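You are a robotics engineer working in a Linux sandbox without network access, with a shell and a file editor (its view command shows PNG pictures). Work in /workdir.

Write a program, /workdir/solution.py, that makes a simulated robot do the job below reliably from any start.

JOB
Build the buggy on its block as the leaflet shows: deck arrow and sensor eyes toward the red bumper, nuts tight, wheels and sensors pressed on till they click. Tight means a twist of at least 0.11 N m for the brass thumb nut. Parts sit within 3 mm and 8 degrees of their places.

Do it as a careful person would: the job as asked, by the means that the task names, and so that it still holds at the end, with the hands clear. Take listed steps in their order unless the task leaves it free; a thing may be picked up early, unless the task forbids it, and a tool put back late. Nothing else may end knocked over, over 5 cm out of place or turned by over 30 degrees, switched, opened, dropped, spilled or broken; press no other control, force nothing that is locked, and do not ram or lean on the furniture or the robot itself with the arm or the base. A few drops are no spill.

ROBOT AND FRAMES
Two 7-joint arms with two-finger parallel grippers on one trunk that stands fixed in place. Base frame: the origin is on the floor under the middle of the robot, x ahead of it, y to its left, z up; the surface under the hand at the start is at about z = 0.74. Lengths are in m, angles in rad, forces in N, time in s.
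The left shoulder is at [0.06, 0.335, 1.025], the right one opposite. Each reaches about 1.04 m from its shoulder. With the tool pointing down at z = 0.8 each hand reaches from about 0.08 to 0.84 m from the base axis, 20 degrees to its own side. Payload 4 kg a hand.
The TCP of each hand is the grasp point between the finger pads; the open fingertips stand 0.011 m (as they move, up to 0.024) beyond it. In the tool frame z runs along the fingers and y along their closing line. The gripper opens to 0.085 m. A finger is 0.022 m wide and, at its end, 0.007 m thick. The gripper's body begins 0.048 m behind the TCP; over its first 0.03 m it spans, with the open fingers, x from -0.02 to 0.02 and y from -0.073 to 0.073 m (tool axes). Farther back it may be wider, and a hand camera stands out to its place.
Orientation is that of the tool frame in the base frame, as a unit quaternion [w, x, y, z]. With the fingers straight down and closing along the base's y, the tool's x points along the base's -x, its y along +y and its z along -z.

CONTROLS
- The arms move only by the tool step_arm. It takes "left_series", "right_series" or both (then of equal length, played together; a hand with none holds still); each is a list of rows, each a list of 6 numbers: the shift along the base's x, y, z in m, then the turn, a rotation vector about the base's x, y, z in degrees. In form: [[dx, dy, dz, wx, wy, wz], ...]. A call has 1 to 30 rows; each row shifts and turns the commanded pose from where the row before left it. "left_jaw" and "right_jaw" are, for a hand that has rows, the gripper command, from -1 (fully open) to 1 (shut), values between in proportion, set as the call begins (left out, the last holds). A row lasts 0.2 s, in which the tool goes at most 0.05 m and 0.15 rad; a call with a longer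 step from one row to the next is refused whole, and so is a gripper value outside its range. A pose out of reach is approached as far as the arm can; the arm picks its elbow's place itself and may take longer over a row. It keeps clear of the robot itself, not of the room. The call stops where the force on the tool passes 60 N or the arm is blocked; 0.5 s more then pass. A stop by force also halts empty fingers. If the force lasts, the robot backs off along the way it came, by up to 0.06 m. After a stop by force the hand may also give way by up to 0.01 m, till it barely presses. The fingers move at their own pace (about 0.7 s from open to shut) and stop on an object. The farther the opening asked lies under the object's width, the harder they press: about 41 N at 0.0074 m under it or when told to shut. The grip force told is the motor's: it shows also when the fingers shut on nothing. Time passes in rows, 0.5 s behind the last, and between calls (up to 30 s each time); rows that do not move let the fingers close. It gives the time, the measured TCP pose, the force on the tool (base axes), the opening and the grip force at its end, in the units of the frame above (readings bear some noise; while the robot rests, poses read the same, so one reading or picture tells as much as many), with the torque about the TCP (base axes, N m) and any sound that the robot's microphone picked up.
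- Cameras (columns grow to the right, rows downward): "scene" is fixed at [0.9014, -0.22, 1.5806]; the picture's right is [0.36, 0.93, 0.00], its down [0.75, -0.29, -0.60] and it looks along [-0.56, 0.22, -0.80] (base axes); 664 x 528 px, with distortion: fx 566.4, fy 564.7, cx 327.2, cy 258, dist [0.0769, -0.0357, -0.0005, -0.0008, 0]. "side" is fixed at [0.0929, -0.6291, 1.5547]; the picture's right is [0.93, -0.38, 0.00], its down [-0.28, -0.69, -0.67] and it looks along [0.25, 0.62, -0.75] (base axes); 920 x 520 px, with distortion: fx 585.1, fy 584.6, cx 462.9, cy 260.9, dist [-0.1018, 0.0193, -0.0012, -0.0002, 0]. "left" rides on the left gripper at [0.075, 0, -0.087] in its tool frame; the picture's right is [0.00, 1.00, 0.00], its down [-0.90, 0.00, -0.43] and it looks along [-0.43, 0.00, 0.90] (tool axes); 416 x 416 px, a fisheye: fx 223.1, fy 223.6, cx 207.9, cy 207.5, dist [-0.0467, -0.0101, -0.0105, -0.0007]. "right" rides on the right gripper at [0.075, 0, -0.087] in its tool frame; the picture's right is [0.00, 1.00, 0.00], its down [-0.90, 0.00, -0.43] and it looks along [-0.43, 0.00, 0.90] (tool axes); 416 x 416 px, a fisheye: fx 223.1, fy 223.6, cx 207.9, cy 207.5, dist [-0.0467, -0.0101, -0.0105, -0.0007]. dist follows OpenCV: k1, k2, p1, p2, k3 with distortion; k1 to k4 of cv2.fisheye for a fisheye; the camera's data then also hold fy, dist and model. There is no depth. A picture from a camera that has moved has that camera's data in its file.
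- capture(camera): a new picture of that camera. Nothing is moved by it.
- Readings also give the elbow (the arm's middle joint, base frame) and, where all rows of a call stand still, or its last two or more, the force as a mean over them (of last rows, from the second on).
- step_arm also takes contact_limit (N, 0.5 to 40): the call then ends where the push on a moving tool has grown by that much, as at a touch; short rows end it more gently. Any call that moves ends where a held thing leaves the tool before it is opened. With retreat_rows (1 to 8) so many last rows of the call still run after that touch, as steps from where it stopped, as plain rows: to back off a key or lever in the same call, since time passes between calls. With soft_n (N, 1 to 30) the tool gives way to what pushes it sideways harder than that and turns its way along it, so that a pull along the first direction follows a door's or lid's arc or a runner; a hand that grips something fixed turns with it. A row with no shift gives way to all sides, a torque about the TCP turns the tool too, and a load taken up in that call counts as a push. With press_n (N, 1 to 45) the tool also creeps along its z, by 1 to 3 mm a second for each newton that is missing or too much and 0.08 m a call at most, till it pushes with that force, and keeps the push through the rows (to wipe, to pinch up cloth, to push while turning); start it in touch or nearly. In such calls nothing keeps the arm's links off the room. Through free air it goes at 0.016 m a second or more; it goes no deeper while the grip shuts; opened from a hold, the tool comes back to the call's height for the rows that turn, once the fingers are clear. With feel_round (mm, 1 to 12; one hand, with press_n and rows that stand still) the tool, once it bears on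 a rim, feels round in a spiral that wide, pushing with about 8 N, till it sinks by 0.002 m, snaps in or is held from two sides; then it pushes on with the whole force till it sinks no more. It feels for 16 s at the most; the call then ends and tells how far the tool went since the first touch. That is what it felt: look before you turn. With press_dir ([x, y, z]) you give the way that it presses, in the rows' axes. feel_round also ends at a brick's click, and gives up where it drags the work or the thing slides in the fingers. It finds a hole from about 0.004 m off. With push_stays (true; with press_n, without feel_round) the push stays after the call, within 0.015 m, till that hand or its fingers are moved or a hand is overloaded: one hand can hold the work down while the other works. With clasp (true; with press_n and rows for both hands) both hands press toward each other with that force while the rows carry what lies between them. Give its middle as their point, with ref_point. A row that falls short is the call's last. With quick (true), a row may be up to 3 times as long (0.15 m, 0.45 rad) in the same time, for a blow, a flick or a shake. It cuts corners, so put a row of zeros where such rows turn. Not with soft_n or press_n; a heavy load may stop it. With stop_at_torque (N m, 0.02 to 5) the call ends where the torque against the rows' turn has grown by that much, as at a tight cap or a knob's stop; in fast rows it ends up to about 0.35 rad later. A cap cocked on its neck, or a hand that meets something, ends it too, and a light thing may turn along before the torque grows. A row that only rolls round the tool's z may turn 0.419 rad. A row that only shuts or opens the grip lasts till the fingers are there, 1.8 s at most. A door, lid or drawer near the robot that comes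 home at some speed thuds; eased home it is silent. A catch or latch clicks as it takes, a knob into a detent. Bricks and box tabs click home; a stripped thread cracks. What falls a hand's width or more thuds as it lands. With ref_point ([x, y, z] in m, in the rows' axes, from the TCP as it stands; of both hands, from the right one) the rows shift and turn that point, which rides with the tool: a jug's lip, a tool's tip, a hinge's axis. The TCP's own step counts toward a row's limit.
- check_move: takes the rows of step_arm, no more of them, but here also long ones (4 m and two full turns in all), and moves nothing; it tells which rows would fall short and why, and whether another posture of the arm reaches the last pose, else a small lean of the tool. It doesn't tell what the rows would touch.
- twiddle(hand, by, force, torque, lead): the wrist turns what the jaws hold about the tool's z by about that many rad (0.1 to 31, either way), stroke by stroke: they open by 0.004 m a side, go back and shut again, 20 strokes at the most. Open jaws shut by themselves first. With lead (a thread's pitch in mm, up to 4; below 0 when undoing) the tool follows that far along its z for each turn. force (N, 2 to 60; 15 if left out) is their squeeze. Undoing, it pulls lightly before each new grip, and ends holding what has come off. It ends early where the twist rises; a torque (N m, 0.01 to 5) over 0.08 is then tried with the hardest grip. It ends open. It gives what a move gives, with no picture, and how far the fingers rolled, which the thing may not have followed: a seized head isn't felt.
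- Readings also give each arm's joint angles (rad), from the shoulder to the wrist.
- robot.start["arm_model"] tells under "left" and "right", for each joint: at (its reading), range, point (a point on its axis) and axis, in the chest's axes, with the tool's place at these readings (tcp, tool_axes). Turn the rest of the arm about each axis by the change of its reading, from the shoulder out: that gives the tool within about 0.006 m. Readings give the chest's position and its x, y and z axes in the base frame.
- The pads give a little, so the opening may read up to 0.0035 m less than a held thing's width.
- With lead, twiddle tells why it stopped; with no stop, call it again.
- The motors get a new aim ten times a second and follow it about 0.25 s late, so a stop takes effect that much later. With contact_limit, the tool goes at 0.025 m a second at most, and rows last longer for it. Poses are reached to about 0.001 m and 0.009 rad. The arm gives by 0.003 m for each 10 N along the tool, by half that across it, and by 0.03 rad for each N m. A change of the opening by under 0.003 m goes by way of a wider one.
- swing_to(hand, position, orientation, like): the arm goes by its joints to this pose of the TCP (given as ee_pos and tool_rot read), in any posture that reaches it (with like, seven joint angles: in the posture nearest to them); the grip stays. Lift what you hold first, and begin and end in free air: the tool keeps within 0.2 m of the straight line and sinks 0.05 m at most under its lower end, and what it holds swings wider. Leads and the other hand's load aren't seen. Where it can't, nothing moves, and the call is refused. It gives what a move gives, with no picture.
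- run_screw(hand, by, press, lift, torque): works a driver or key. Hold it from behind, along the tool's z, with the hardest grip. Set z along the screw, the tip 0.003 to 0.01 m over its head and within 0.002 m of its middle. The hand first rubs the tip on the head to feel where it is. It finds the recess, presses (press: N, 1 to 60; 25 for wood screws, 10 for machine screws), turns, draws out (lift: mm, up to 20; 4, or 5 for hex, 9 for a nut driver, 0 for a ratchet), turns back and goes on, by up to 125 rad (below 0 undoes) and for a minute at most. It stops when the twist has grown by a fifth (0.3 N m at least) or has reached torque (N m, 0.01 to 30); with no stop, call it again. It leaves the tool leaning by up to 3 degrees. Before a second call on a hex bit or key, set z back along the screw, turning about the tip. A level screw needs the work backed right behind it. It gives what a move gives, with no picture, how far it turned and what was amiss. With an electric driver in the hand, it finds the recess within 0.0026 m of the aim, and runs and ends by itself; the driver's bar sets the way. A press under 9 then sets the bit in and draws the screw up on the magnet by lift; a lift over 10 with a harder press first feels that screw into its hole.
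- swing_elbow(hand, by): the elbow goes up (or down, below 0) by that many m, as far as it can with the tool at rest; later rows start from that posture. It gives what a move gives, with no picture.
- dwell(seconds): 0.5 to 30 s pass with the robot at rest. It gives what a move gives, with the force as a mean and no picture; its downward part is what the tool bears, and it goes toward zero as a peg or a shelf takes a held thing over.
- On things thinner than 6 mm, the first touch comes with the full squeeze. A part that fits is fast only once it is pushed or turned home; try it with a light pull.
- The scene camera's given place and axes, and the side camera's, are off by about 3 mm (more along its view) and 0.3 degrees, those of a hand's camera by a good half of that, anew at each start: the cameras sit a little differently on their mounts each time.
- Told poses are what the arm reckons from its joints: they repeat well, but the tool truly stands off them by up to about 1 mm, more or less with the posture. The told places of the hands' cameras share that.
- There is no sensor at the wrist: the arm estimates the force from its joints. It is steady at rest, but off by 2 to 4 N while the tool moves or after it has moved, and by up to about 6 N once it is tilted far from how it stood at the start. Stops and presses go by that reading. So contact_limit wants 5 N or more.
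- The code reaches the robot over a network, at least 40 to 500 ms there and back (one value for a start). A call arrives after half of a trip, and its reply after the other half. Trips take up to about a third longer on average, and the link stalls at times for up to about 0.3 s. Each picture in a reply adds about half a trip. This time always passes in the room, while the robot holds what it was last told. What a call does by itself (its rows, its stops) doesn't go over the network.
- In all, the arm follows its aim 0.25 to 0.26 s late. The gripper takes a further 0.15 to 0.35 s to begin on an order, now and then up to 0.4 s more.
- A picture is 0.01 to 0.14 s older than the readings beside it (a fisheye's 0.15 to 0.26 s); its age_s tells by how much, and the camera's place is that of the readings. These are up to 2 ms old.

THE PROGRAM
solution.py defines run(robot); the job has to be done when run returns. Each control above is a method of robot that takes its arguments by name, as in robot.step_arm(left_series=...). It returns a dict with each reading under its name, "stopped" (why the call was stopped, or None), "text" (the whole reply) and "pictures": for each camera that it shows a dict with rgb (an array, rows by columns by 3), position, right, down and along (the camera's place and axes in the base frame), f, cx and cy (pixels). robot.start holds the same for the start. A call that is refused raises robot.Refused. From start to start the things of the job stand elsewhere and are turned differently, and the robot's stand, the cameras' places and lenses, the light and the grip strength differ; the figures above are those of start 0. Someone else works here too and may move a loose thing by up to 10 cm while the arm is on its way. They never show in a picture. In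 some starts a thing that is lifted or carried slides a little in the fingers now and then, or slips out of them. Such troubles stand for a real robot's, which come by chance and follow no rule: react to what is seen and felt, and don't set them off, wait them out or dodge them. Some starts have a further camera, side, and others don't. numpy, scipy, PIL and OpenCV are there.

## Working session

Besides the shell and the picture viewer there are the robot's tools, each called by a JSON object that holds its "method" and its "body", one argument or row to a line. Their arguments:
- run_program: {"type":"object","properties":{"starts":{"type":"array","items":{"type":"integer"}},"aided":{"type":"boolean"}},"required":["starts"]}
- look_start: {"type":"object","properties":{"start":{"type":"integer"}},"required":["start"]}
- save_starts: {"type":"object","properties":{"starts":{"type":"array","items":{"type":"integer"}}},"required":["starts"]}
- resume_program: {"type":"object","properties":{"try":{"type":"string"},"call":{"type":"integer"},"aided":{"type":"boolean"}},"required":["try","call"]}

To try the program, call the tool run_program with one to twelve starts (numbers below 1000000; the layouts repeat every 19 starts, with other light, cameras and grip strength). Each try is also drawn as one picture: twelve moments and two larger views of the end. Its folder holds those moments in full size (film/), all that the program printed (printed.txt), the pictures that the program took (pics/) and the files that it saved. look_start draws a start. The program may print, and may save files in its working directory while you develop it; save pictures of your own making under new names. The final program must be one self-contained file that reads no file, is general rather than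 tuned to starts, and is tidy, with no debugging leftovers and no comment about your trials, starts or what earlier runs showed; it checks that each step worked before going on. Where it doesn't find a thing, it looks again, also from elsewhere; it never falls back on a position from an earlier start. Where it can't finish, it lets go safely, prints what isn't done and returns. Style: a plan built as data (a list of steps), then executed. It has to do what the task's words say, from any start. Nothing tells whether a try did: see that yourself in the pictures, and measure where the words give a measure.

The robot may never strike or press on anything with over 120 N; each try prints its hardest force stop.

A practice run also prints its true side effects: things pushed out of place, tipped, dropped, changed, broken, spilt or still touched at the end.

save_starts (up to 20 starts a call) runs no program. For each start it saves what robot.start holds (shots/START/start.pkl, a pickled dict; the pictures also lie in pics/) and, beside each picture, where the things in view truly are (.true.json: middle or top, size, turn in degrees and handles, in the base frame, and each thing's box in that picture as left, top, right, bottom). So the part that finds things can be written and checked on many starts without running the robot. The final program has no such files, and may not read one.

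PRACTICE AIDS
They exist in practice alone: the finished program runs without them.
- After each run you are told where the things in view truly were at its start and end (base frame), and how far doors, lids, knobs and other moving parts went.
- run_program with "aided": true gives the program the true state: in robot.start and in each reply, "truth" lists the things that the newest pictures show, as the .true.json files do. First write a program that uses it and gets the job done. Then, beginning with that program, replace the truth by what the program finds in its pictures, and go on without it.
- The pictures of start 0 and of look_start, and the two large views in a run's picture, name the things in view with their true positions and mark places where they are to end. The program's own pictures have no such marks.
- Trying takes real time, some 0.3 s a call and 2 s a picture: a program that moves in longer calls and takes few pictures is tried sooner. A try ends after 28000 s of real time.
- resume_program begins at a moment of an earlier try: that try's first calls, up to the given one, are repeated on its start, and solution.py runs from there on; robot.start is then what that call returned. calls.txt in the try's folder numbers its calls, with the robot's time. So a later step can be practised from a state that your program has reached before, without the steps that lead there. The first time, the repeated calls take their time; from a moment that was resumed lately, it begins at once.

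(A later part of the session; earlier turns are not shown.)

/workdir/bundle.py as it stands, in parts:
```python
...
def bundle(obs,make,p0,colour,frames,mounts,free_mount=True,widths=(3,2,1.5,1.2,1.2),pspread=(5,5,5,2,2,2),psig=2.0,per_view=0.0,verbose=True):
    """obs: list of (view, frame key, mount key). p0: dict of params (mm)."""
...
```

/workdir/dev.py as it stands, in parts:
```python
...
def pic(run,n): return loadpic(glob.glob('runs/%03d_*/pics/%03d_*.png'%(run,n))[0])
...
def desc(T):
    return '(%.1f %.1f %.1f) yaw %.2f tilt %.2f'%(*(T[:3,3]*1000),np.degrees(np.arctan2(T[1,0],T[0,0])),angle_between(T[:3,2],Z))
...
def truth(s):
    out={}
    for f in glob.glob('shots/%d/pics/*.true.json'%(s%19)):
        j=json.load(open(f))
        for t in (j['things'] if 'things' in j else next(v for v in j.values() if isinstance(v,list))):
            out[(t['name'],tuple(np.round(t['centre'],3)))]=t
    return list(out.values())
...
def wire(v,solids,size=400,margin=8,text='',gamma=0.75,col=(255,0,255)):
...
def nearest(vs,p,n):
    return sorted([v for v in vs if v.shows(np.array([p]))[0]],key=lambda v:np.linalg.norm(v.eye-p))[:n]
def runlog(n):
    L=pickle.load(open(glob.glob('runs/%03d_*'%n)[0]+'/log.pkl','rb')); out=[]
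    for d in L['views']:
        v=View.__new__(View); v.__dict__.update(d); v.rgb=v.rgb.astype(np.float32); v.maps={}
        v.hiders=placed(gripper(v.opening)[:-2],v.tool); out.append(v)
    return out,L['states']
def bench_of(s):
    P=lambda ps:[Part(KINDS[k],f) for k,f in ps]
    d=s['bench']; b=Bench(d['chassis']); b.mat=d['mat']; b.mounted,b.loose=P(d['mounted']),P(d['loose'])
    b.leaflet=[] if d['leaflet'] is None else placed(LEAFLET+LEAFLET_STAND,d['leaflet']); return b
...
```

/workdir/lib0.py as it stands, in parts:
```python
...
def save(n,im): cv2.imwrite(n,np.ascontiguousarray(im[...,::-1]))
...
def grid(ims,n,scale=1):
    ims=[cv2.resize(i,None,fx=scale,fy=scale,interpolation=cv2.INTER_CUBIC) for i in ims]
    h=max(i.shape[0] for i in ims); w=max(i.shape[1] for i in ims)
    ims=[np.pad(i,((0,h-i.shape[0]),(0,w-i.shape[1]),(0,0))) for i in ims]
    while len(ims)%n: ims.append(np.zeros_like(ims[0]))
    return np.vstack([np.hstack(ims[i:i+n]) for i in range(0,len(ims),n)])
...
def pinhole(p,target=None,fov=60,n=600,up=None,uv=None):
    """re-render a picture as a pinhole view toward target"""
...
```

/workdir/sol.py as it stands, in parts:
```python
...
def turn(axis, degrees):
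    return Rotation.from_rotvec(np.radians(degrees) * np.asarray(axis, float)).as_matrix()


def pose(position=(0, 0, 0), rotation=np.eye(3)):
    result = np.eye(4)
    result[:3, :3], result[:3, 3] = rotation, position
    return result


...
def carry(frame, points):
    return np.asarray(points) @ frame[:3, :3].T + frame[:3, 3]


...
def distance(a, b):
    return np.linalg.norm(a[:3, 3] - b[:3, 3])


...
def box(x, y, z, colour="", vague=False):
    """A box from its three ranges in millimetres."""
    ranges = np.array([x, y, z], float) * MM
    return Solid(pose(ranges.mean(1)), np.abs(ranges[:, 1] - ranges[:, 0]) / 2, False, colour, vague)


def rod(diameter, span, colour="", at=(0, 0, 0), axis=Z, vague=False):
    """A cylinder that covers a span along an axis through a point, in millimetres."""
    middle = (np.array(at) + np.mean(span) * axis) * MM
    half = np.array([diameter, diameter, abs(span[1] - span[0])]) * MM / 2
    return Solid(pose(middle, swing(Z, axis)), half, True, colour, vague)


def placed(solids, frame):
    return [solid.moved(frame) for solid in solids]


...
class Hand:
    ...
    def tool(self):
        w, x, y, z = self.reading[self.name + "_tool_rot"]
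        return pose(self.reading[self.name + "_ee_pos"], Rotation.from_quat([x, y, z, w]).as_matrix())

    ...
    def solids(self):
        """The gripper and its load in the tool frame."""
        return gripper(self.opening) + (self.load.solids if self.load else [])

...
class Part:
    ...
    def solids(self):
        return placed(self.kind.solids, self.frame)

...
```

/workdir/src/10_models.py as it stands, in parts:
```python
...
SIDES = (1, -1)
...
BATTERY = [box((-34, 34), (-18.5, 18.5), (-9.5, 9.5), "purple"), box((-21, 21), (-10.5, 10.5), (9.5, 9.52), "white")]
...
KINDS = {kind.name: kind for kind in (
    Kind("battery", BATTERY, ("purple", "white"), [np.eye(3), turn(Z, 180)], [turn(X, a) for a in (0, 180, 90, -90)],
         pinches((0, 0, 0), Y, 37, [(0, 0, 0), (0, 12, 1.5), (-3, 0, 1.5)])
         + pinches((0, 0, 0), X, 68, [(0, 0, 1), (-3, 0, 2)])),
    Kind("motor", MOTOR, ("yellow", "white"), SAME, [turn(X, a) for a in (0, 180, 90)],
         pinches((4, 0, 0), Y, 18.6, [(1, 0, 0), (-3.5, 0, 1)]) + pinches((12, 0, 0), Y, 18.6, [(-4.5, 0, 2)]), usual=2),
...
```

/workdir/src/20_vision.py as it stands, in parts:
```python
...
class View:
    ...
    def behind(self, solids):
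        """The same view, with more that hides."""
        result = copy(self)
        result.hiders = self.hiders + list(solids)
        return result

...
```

View /workdir/v/a.png

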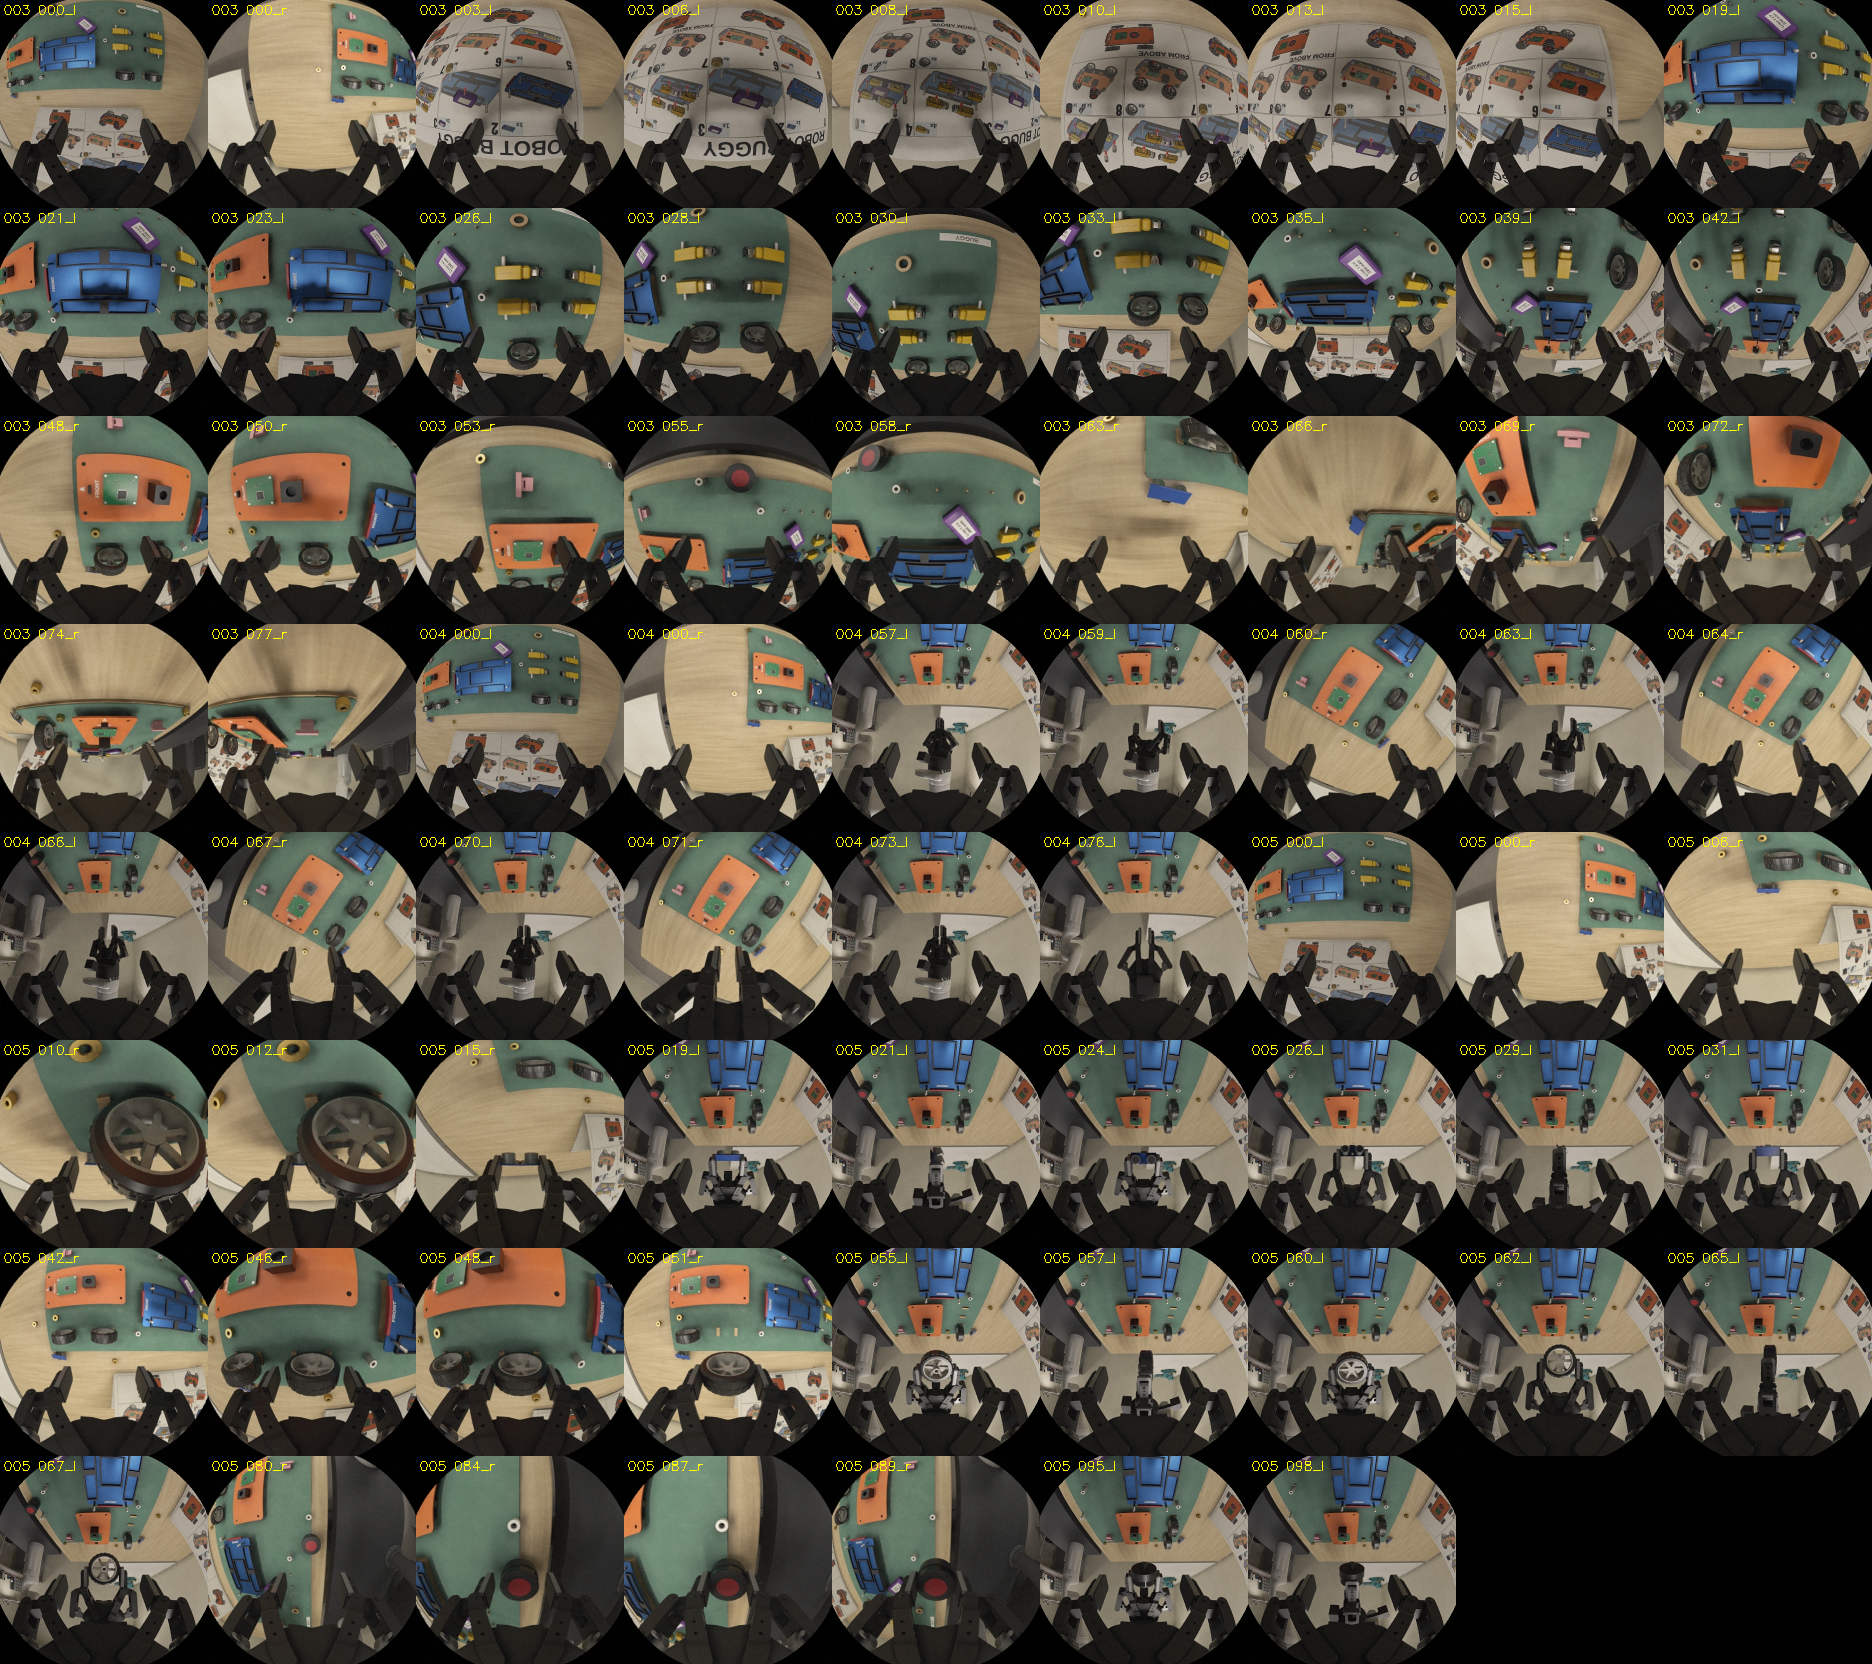

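```bash
cd /workdir && cat > e4.py <<'E'
from dev import *
ims=[]
for n,uv in ((3,(140,195)),(6,(235,195)),(8,(205,180))):
    p=pic(3,n); im=lib0.pinhole(p,uv=np.array(uv,float),fov=42,n=520); ims.append((255*(im[::-1,::-1]/255)**0.6).astype(np.uint8))
vs,S=runlog(7); by={v.n:v for v in vs}
T=pose((0.3428,0.0951,0.757),turn(Z,-138))
near=nearest([v for v in vs if v.n<=71],T[:3,3],5)
for v in near[:5]: ims.append(wire(v,placed(BATTERY,T),520,10,v.n))
v=by[77]; ims.append(wire(v,placed(BATTERY,v.tool@v.state['hands'][1]['load'][1]),520,14,v.n))
save('v/a.png',grid(ims,3))
print([(t['name'],t['size']) for t in truth(0)])
E
python e4.py
```

```text
[('purple drive battery', [0.068, 0.037, 0.019]), ('yellow gear motor', [0.065, 0.022, 0.033]), ('white deck spacer', [0.012, 0.012, 0.023]), ('yellow gear motor', [0.065, 0.022, 0.033]), ('white deck spacer', [0.012, 0.012, 0.023]), ('yellow gear motor', [0.065, 0.022, 0.033]), ('white deck spacer', [0.012, 0.012, 0.023]), ('yellow gear motor', [0.065, 0.022, 0.033]), ('white deck spacer', [0.012, 0.012, 0.023]), ('orange buggy deck', [0.192, 0.1, 0.029]), ('white-rimmed road wheel', [0.06, 0.06, 0.025]), ('white-rimmed road wheel', [0.06, 0.06, 0.025]), ('white-rimmed road wheel', [0.06, 0.06, 0.025]), ('white-rimmed road wheel', [0.06, 0.06, 0.025]), ('brass thumb nut', [0.016, 0.016, 0.01]), ('brass thumb nut', [0.016, 0.016, 0.01])]
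```

View /workdir/v/a.png

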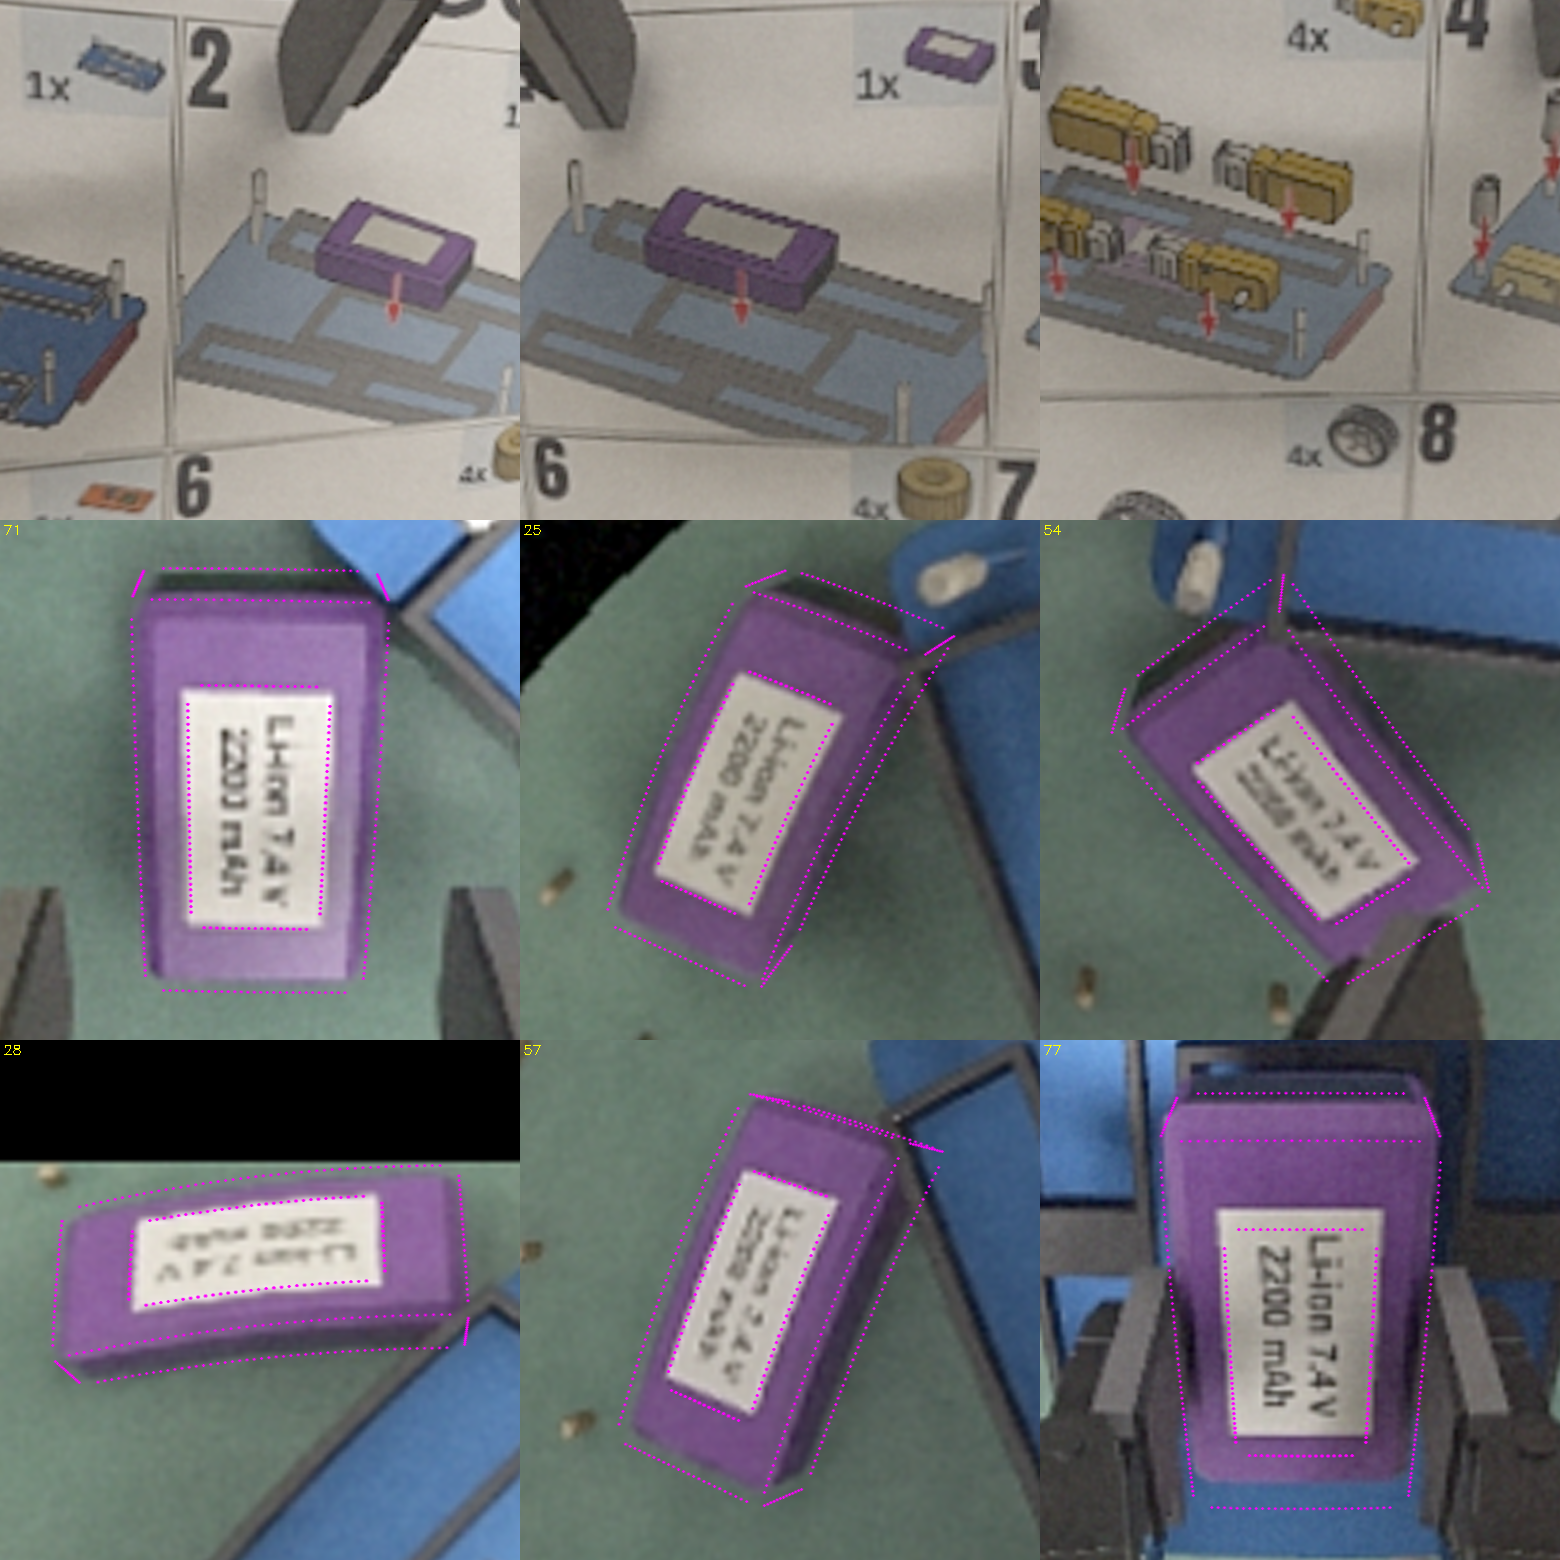

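```bash
cd /workdir && cat > e4.py <<'E'
from dev import *
ims=[]
vs,S=runlog(7); by={v.n:v for v in vs}
for v in vs:
    if v.n>87 and v.tag[0] in('pick','bring'):
        if v.tag[0]=='bring':
            k,f=[h['load'] for h in v.state['hands'] if h['load']][0]; T=v.tool@f
        else:
            k,T=min(v.state['bench']['loose'],key=lambda p:distance(p[1],v.tool))
        ims.append(wire(v,placed(KINDS[k].solids,T),380,10,v.n))
save('v/a.png',grid(ims,5))
E
python e4.py
```

```text
(no output)
```

View /workdir/v/a.png

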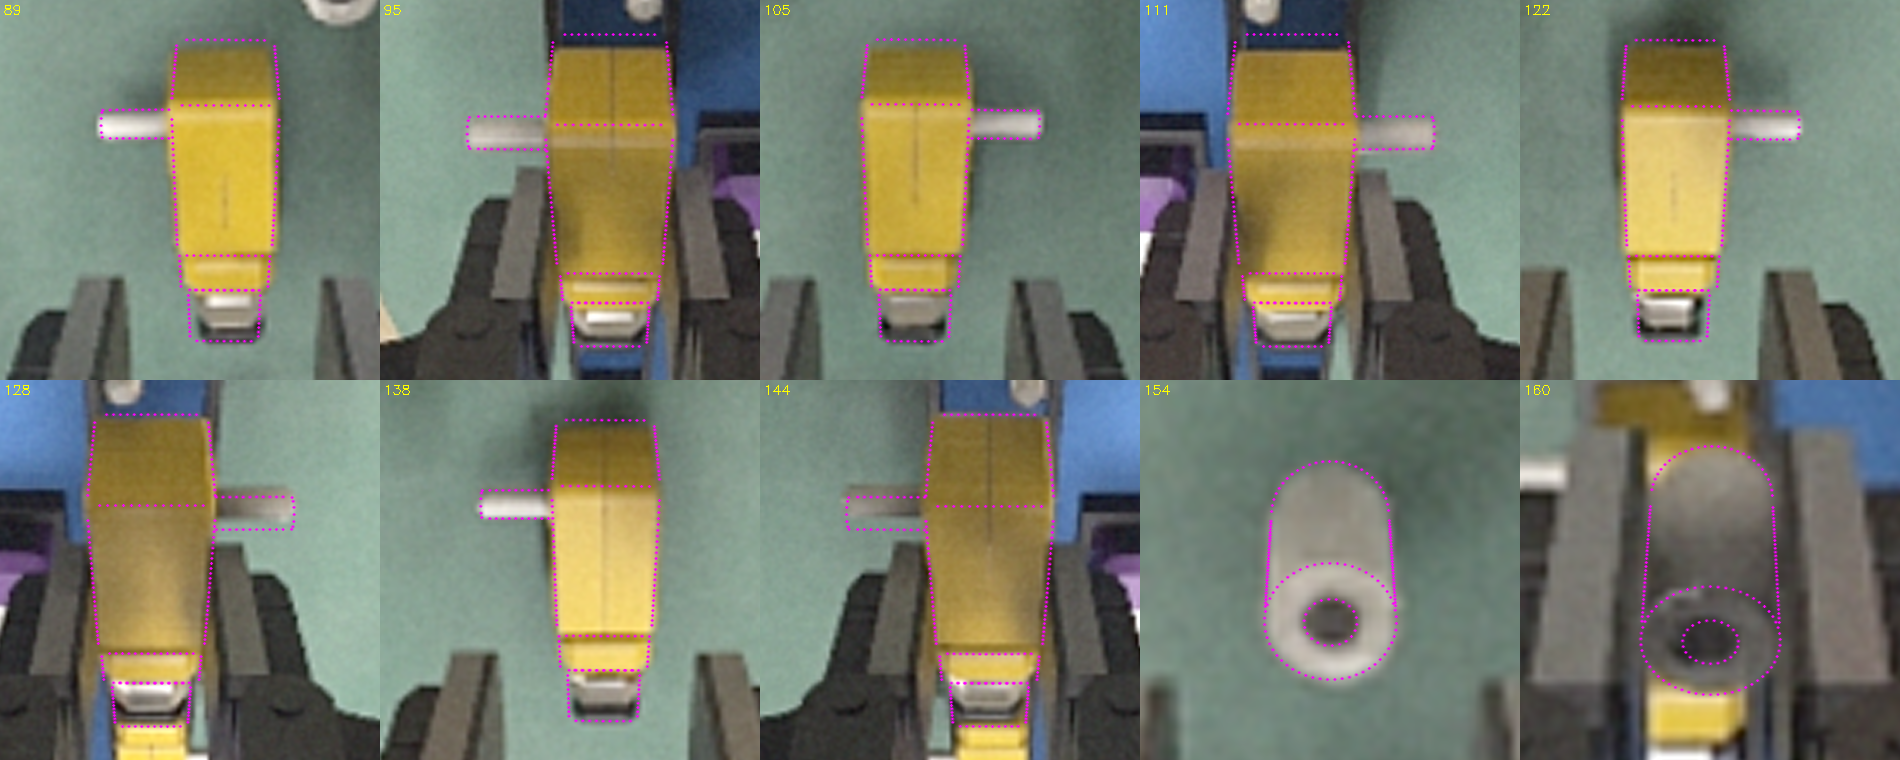

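```bash
cd /workdir && cat > e5.py <<'E'
from bundle import *
vs,S=runlog(7); B=bench_of(S['s0']); early=[v for v in vs if v.n<=71]
M={h:S['s0']['hands'][i]['mount'] for i,h in enumerate(('right','left'))}
for v in vs: v.frame=v.told@M[v.hand]; v.balance=S['s0']['hands'][v.hand=='left']['balance']
ims=[]
def bat(c=3,a=21,b=11.3,L=34,W=18.5,la=0):
    return [box((-L,L),(-W+c,W-c),(-9.5+c,9.5-c),'purple'),box((-L+c,L-c),(-W,W),(-9.5+c,9.5-c),'purple'),box((-L+c,L-c),(-W+c,W-c),(-9.5,9.5),'purple'),
            box((-L-.02,-L),(-W+c,W-c),(-9.5+c,9.5-c),'black'),box((la-a,la+a),(-b,b),(9.5,9.52),'white')]
T=pose((0.3428,0.0951,0.7575),turn(Z,-138)); p=[p for p in B.loose if p.kind.name=='battery'][0]
obs=[(v.behind(B.solids(without=p)),0,v.hand) for v in nearest(early,T[:3,3],8)]
P,F,_,_=bundle(obs,bat,dict(c=3,a=21,b=11.3,L=34,W=18.5,la=0),('purple',),{0:T},M,free_mount=False,pspread=(2,2,.5,.2,.2,2),per_view=0.3); print(desc(F[0]))
ims+=[wire(o[0],placed(bat(**P),F[0]),380,10) for o in obs[:5]]
def mot(c=3,x0=-3.5,w=9.4,sx=20.5,sl=23.3,sd=5.4,h=11):
    return [box((x0,32.5),(-w,w),(c-h,h-c),'yellow'),box((x0+c,32.5-c),(-w,w),(-h,h),'yellow'),box((-14.5,x0),(-9,9),(-10,10),'yellow',vague=True),
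            box((-32.5,-14.5),(-7.5,7.5),(-10,10),'steel',vague=True),rod(sd,(w,sl),'white',(sx,0,0),Y)]
ps=[p for p in B.loose if p.kind.name=='motor']; obs=[]; Fs={}
for i,p in enumerate(ps):
    Fs[i]=pose(p.frame[:3,3],np.round(p.frame[:3,:3]))
    pool=early+[v for v in vs if v.tag[0]=='pick' and any(k=='motor' and distance(f,p.frame)<0.005 for k,f in v.state['bench']['loose'])]
    obs+=[(v.behind(B.solids(without=p)),i,v.hand) for v in nearest(pool,p.frame[:3,3],5)]
P,F,_,_=bundle(obs,mot,dict(c=3,x0=-3.5,w=9.4,sx=20.5,sl=23.3,sd=5.4,h=11),('yellow','white'),Fs,M,free_mount=False,pspread=(2,2,.3,.2,.2,1),per_view=0.3); print([desc(f) for f in F.values()])
ims+=[wire(o[0],placed(mot(**P),F[o[1]]),380,10) for o in obs[:5]+obs[10:15]]
save('v/a.png',grid(ims,5))
E
python e5.py | grep -v med
```

```text
c=3.23,a=20.19,b=11.16,L=34.08,W=18.51,la=0.14 | sd [0.07 0.05 0.03 0.09 0.06 0.07]
(342.8 95.1 757.3) yaw -138.04 tilt 0.04
c=0.75,x0=-3.41,w=9.33,sx=22.02,sl=23.25,sd=4.63,h=10.75 | sd [0.15 0.43 0.02 0.09 0.07 0.09 0.12]
['(421.1 210.2 759.2) yaw -89.89 tilt 0.21', '(368.2 210.2 759.1) yaw -90.23 tilt 179.93', '(368.4 313.7 759.3) yaw 90.35 tilt 0.12', '(421.2 313.5 759.2) yaw 90.37 tilt 179.86']
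```

View /workdir/v/a.png

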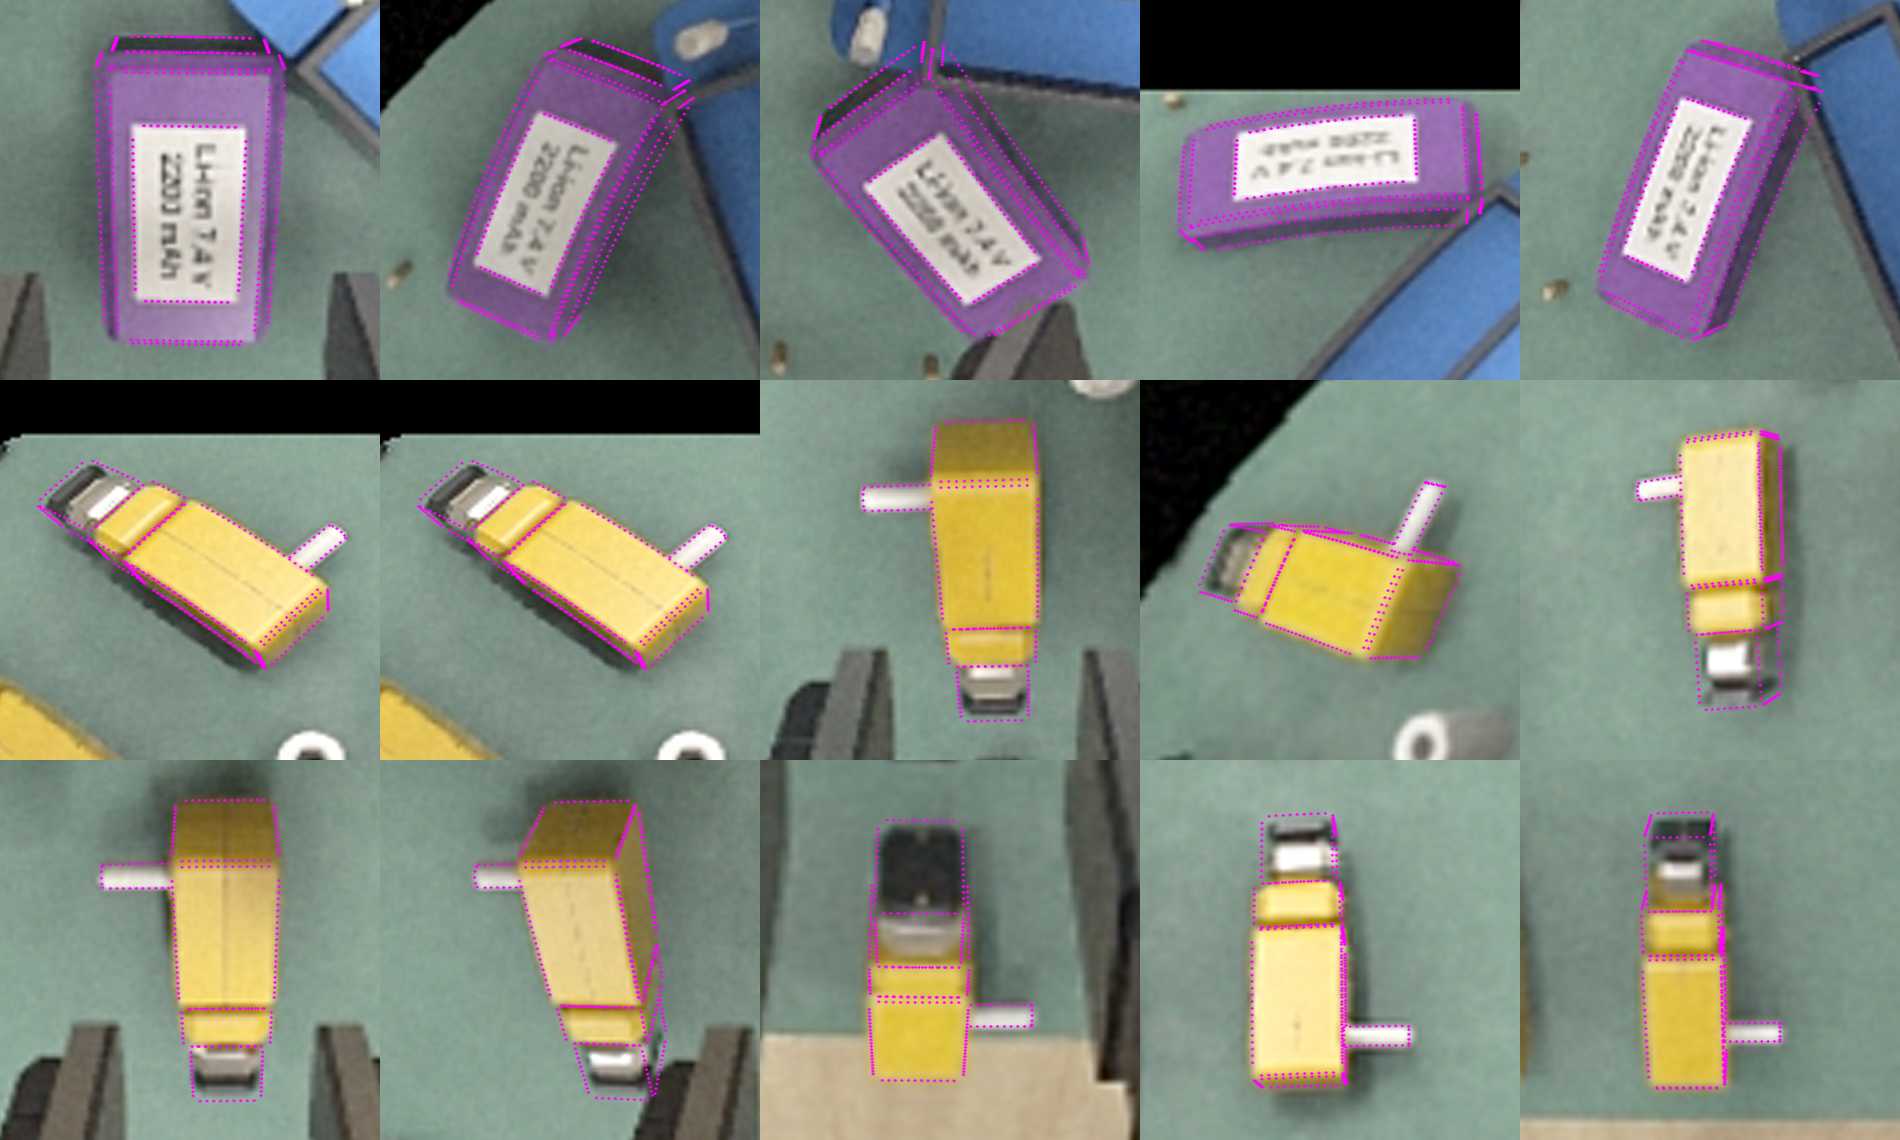

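```bash
cd /workdir && cat > e6.py <<'E'
from bundle import *
d=[];z={}
for s in range(19):
    T=truth(s); m=np.array([t['centre'] for t in T if 'motor' in t['name']])
    if len(m)==4: d.append((np.sort(m[:,1])[2:].mean()-np.sort(m[:,1])[:2].mean(),np.sort(m[:,0])[2:].mean()-np.sort(m[:,0])[:2].mean()))
print(np.mean(d,0), [t for t in truth(0) if 'deck' in t['name'] and 'orange' in t['name']][0])
vs,S=runlog(7); B=bench_of(S['s0']); early=[v for v in vs if v.n<=71]
M={h:S['s0']['hands'][i]['mount'] for i,h in enumerate(('right','left'))}
for v in vs: v.frame=v.told@M[v.hand]; v.balance=S['s0']['hands'][v.hand=='left']['balance']
ims=[]
def mot(c=2,x0=-3.5,w=9.4,sx=21,sl=23.3,sd=5.0,h=11,x1=32.5):
    return [box((x0,x1),(-w,w),(c-h,h-c),'yellow'),box((x0+c,x1-c),(-w,w),(-h,h),'yellow'),box((-14.5,x0),(-9,9),(-10,10),'yellow',vague=True),
            box((-32.5,-14.5),(-7.5,7.5),(-10,10),'steel',vague=True),rod(sd,(w,sl),'white',(sx,0,0),Y)]
ps=[p for p in B.loose if p.kind.name=='motor']; obs=[]; Fs={}
for i,p in enumerate(ps):
    Fs[i]=pose((p.frame[0,3],0.262+np.sign(p.frame[1,3]-0.262)*np.mean(d,0)[0]/2,0.759),np.round(p.frame[:3,:3]))
    pool=early+[v for v in vs if v.tag[0]=='pick' and any(k=='motor' and distance(f,p.frame)<0.005 for k,f in v.state['bench']['loose'])]
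    obs+=[(v.behind(B.solids(without=p)),i,v.hand) for v in nearest(pool,p.frame[:3,3],5)]
P,F,_,_=bundle(obs,mot,dict(c=2,x0=-3.5,w=9.4,sx=21,sl=23.3,sd=5,h=11,x1=32.5),('yellow','white'),Fs,M,free_mount=False,pspread=(2,.05,.05,.1,.1,.1),per_view=0.2,widths=(1.5,1.2,1.2)); print([desc(f) for f in F.values()])
for o in (obs[2],obs[10],obs[3]): ims.append(wire(o[0],placed(mot(**P),F[o[1]]),380,10))
def deck(L=96,W=50,bx=-18,bw=13,bh=25,hx=78.5,hl=2,hw=6.2,hh=8,sx=85,sy=36,sd=5.7,hd=12.4):
    return [box((-L,L),(-W,W),(-4,0),'orange'),box((bx-bw,bx+bw),(-bw,bw),(0,bh),'black'),box((11,58),(-21.5,21.5),(0,5),'green',vague=True),
      box((hx-hl,hx+hl),(-hw,hw),(0,hh),'black'),*[rod(sd,(0,.02),'bore',(sx*a,sy*b,0)) for a in SIDES for b in SIDES],rod(hd,(bh,bh+.02),'bore',(bx,0,0))]
p=[p for p in B.loose if p.kind.name=='deck'][0]
obs=[(v.behind(B.solids(without=p)),0,v.hand) for v in nearest(early,carry(p.frame,[0.03,0,0.01]),8)]
P,F,_,_=bundle(obs,deck,dict(L=96,W=50,bx=-18,bw=13,bh=25,hx=78.5,hl=2,hw=6.2,hh=8,sx=85,sy=36,sd=5.7,hd=12.4),('orange',),{0:p.frame},M,free_mount=False,pspread=(2,2,.5,.2,.2,1),per_view=0.3); print(desc(F[0]))
for o in obs[:2]: ims.append(wire(o[0],placed(deck(**P),F[0]),380,10))
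for T,k in ((pose((.2214,-.0445,.7489)),'scanner'),(pose((.5644,-.2807,.7527),turn(Z,-155)@turn(Y,90)),'sonar')):
    for v in nearest(early,T[:3,3],5): ims.append(wire(v,placed(KINDS[k].solids,T),380,14,v.n))
save('v/a.png',grid(ims,5))
E
python e6.py | grep -v med
```

```text
[0.1052 0.0674] {'name': 'orange buggy deck', 'centre': [0.39, -0.202, 0.776], 'size': [0.192, 0.1, 0.029], 'yaw': -90.0, 'tilt': 0, 'foot_top_z': [0.762, 0.791], 'box': [2, 66, 81, 145]}
c=1.19,x0=-3.96,w=9.34,sx=21.13,sl=23.27,sd=4.83,h=10.86,x1=31.71 | sd [0.14 0.2  0.02 0.08 0.07 0.09 0.1  0.09]
['(421.1 209.4 759.0) yaw -89.99 tilt 0.07', '(368.2 209.4 759.0) yaw -90.02 tilt 179.99', '(368.3 314.6 759.0) yaw 90.04 tilt 0.04', '(421.1 314.6 759.0) yaw 90.02 tilt 179.97']
L=95.84,W=49.91,bx=-17.86,bw=12.68,bh=25.68,hx=78.36,hl=1.82,hw=5.37,hh=7.28,sx=86.09,sy=36.01,sd=4.97,hd=11.55 | sd [0.1  0.05 0.12 0.07 0.17 0.2  0.19 0.18 0.44 0.1  0.07 0.09 0.22]
(389.5 -202.2 765.4) yaw -90.02 tilt 0.22
```

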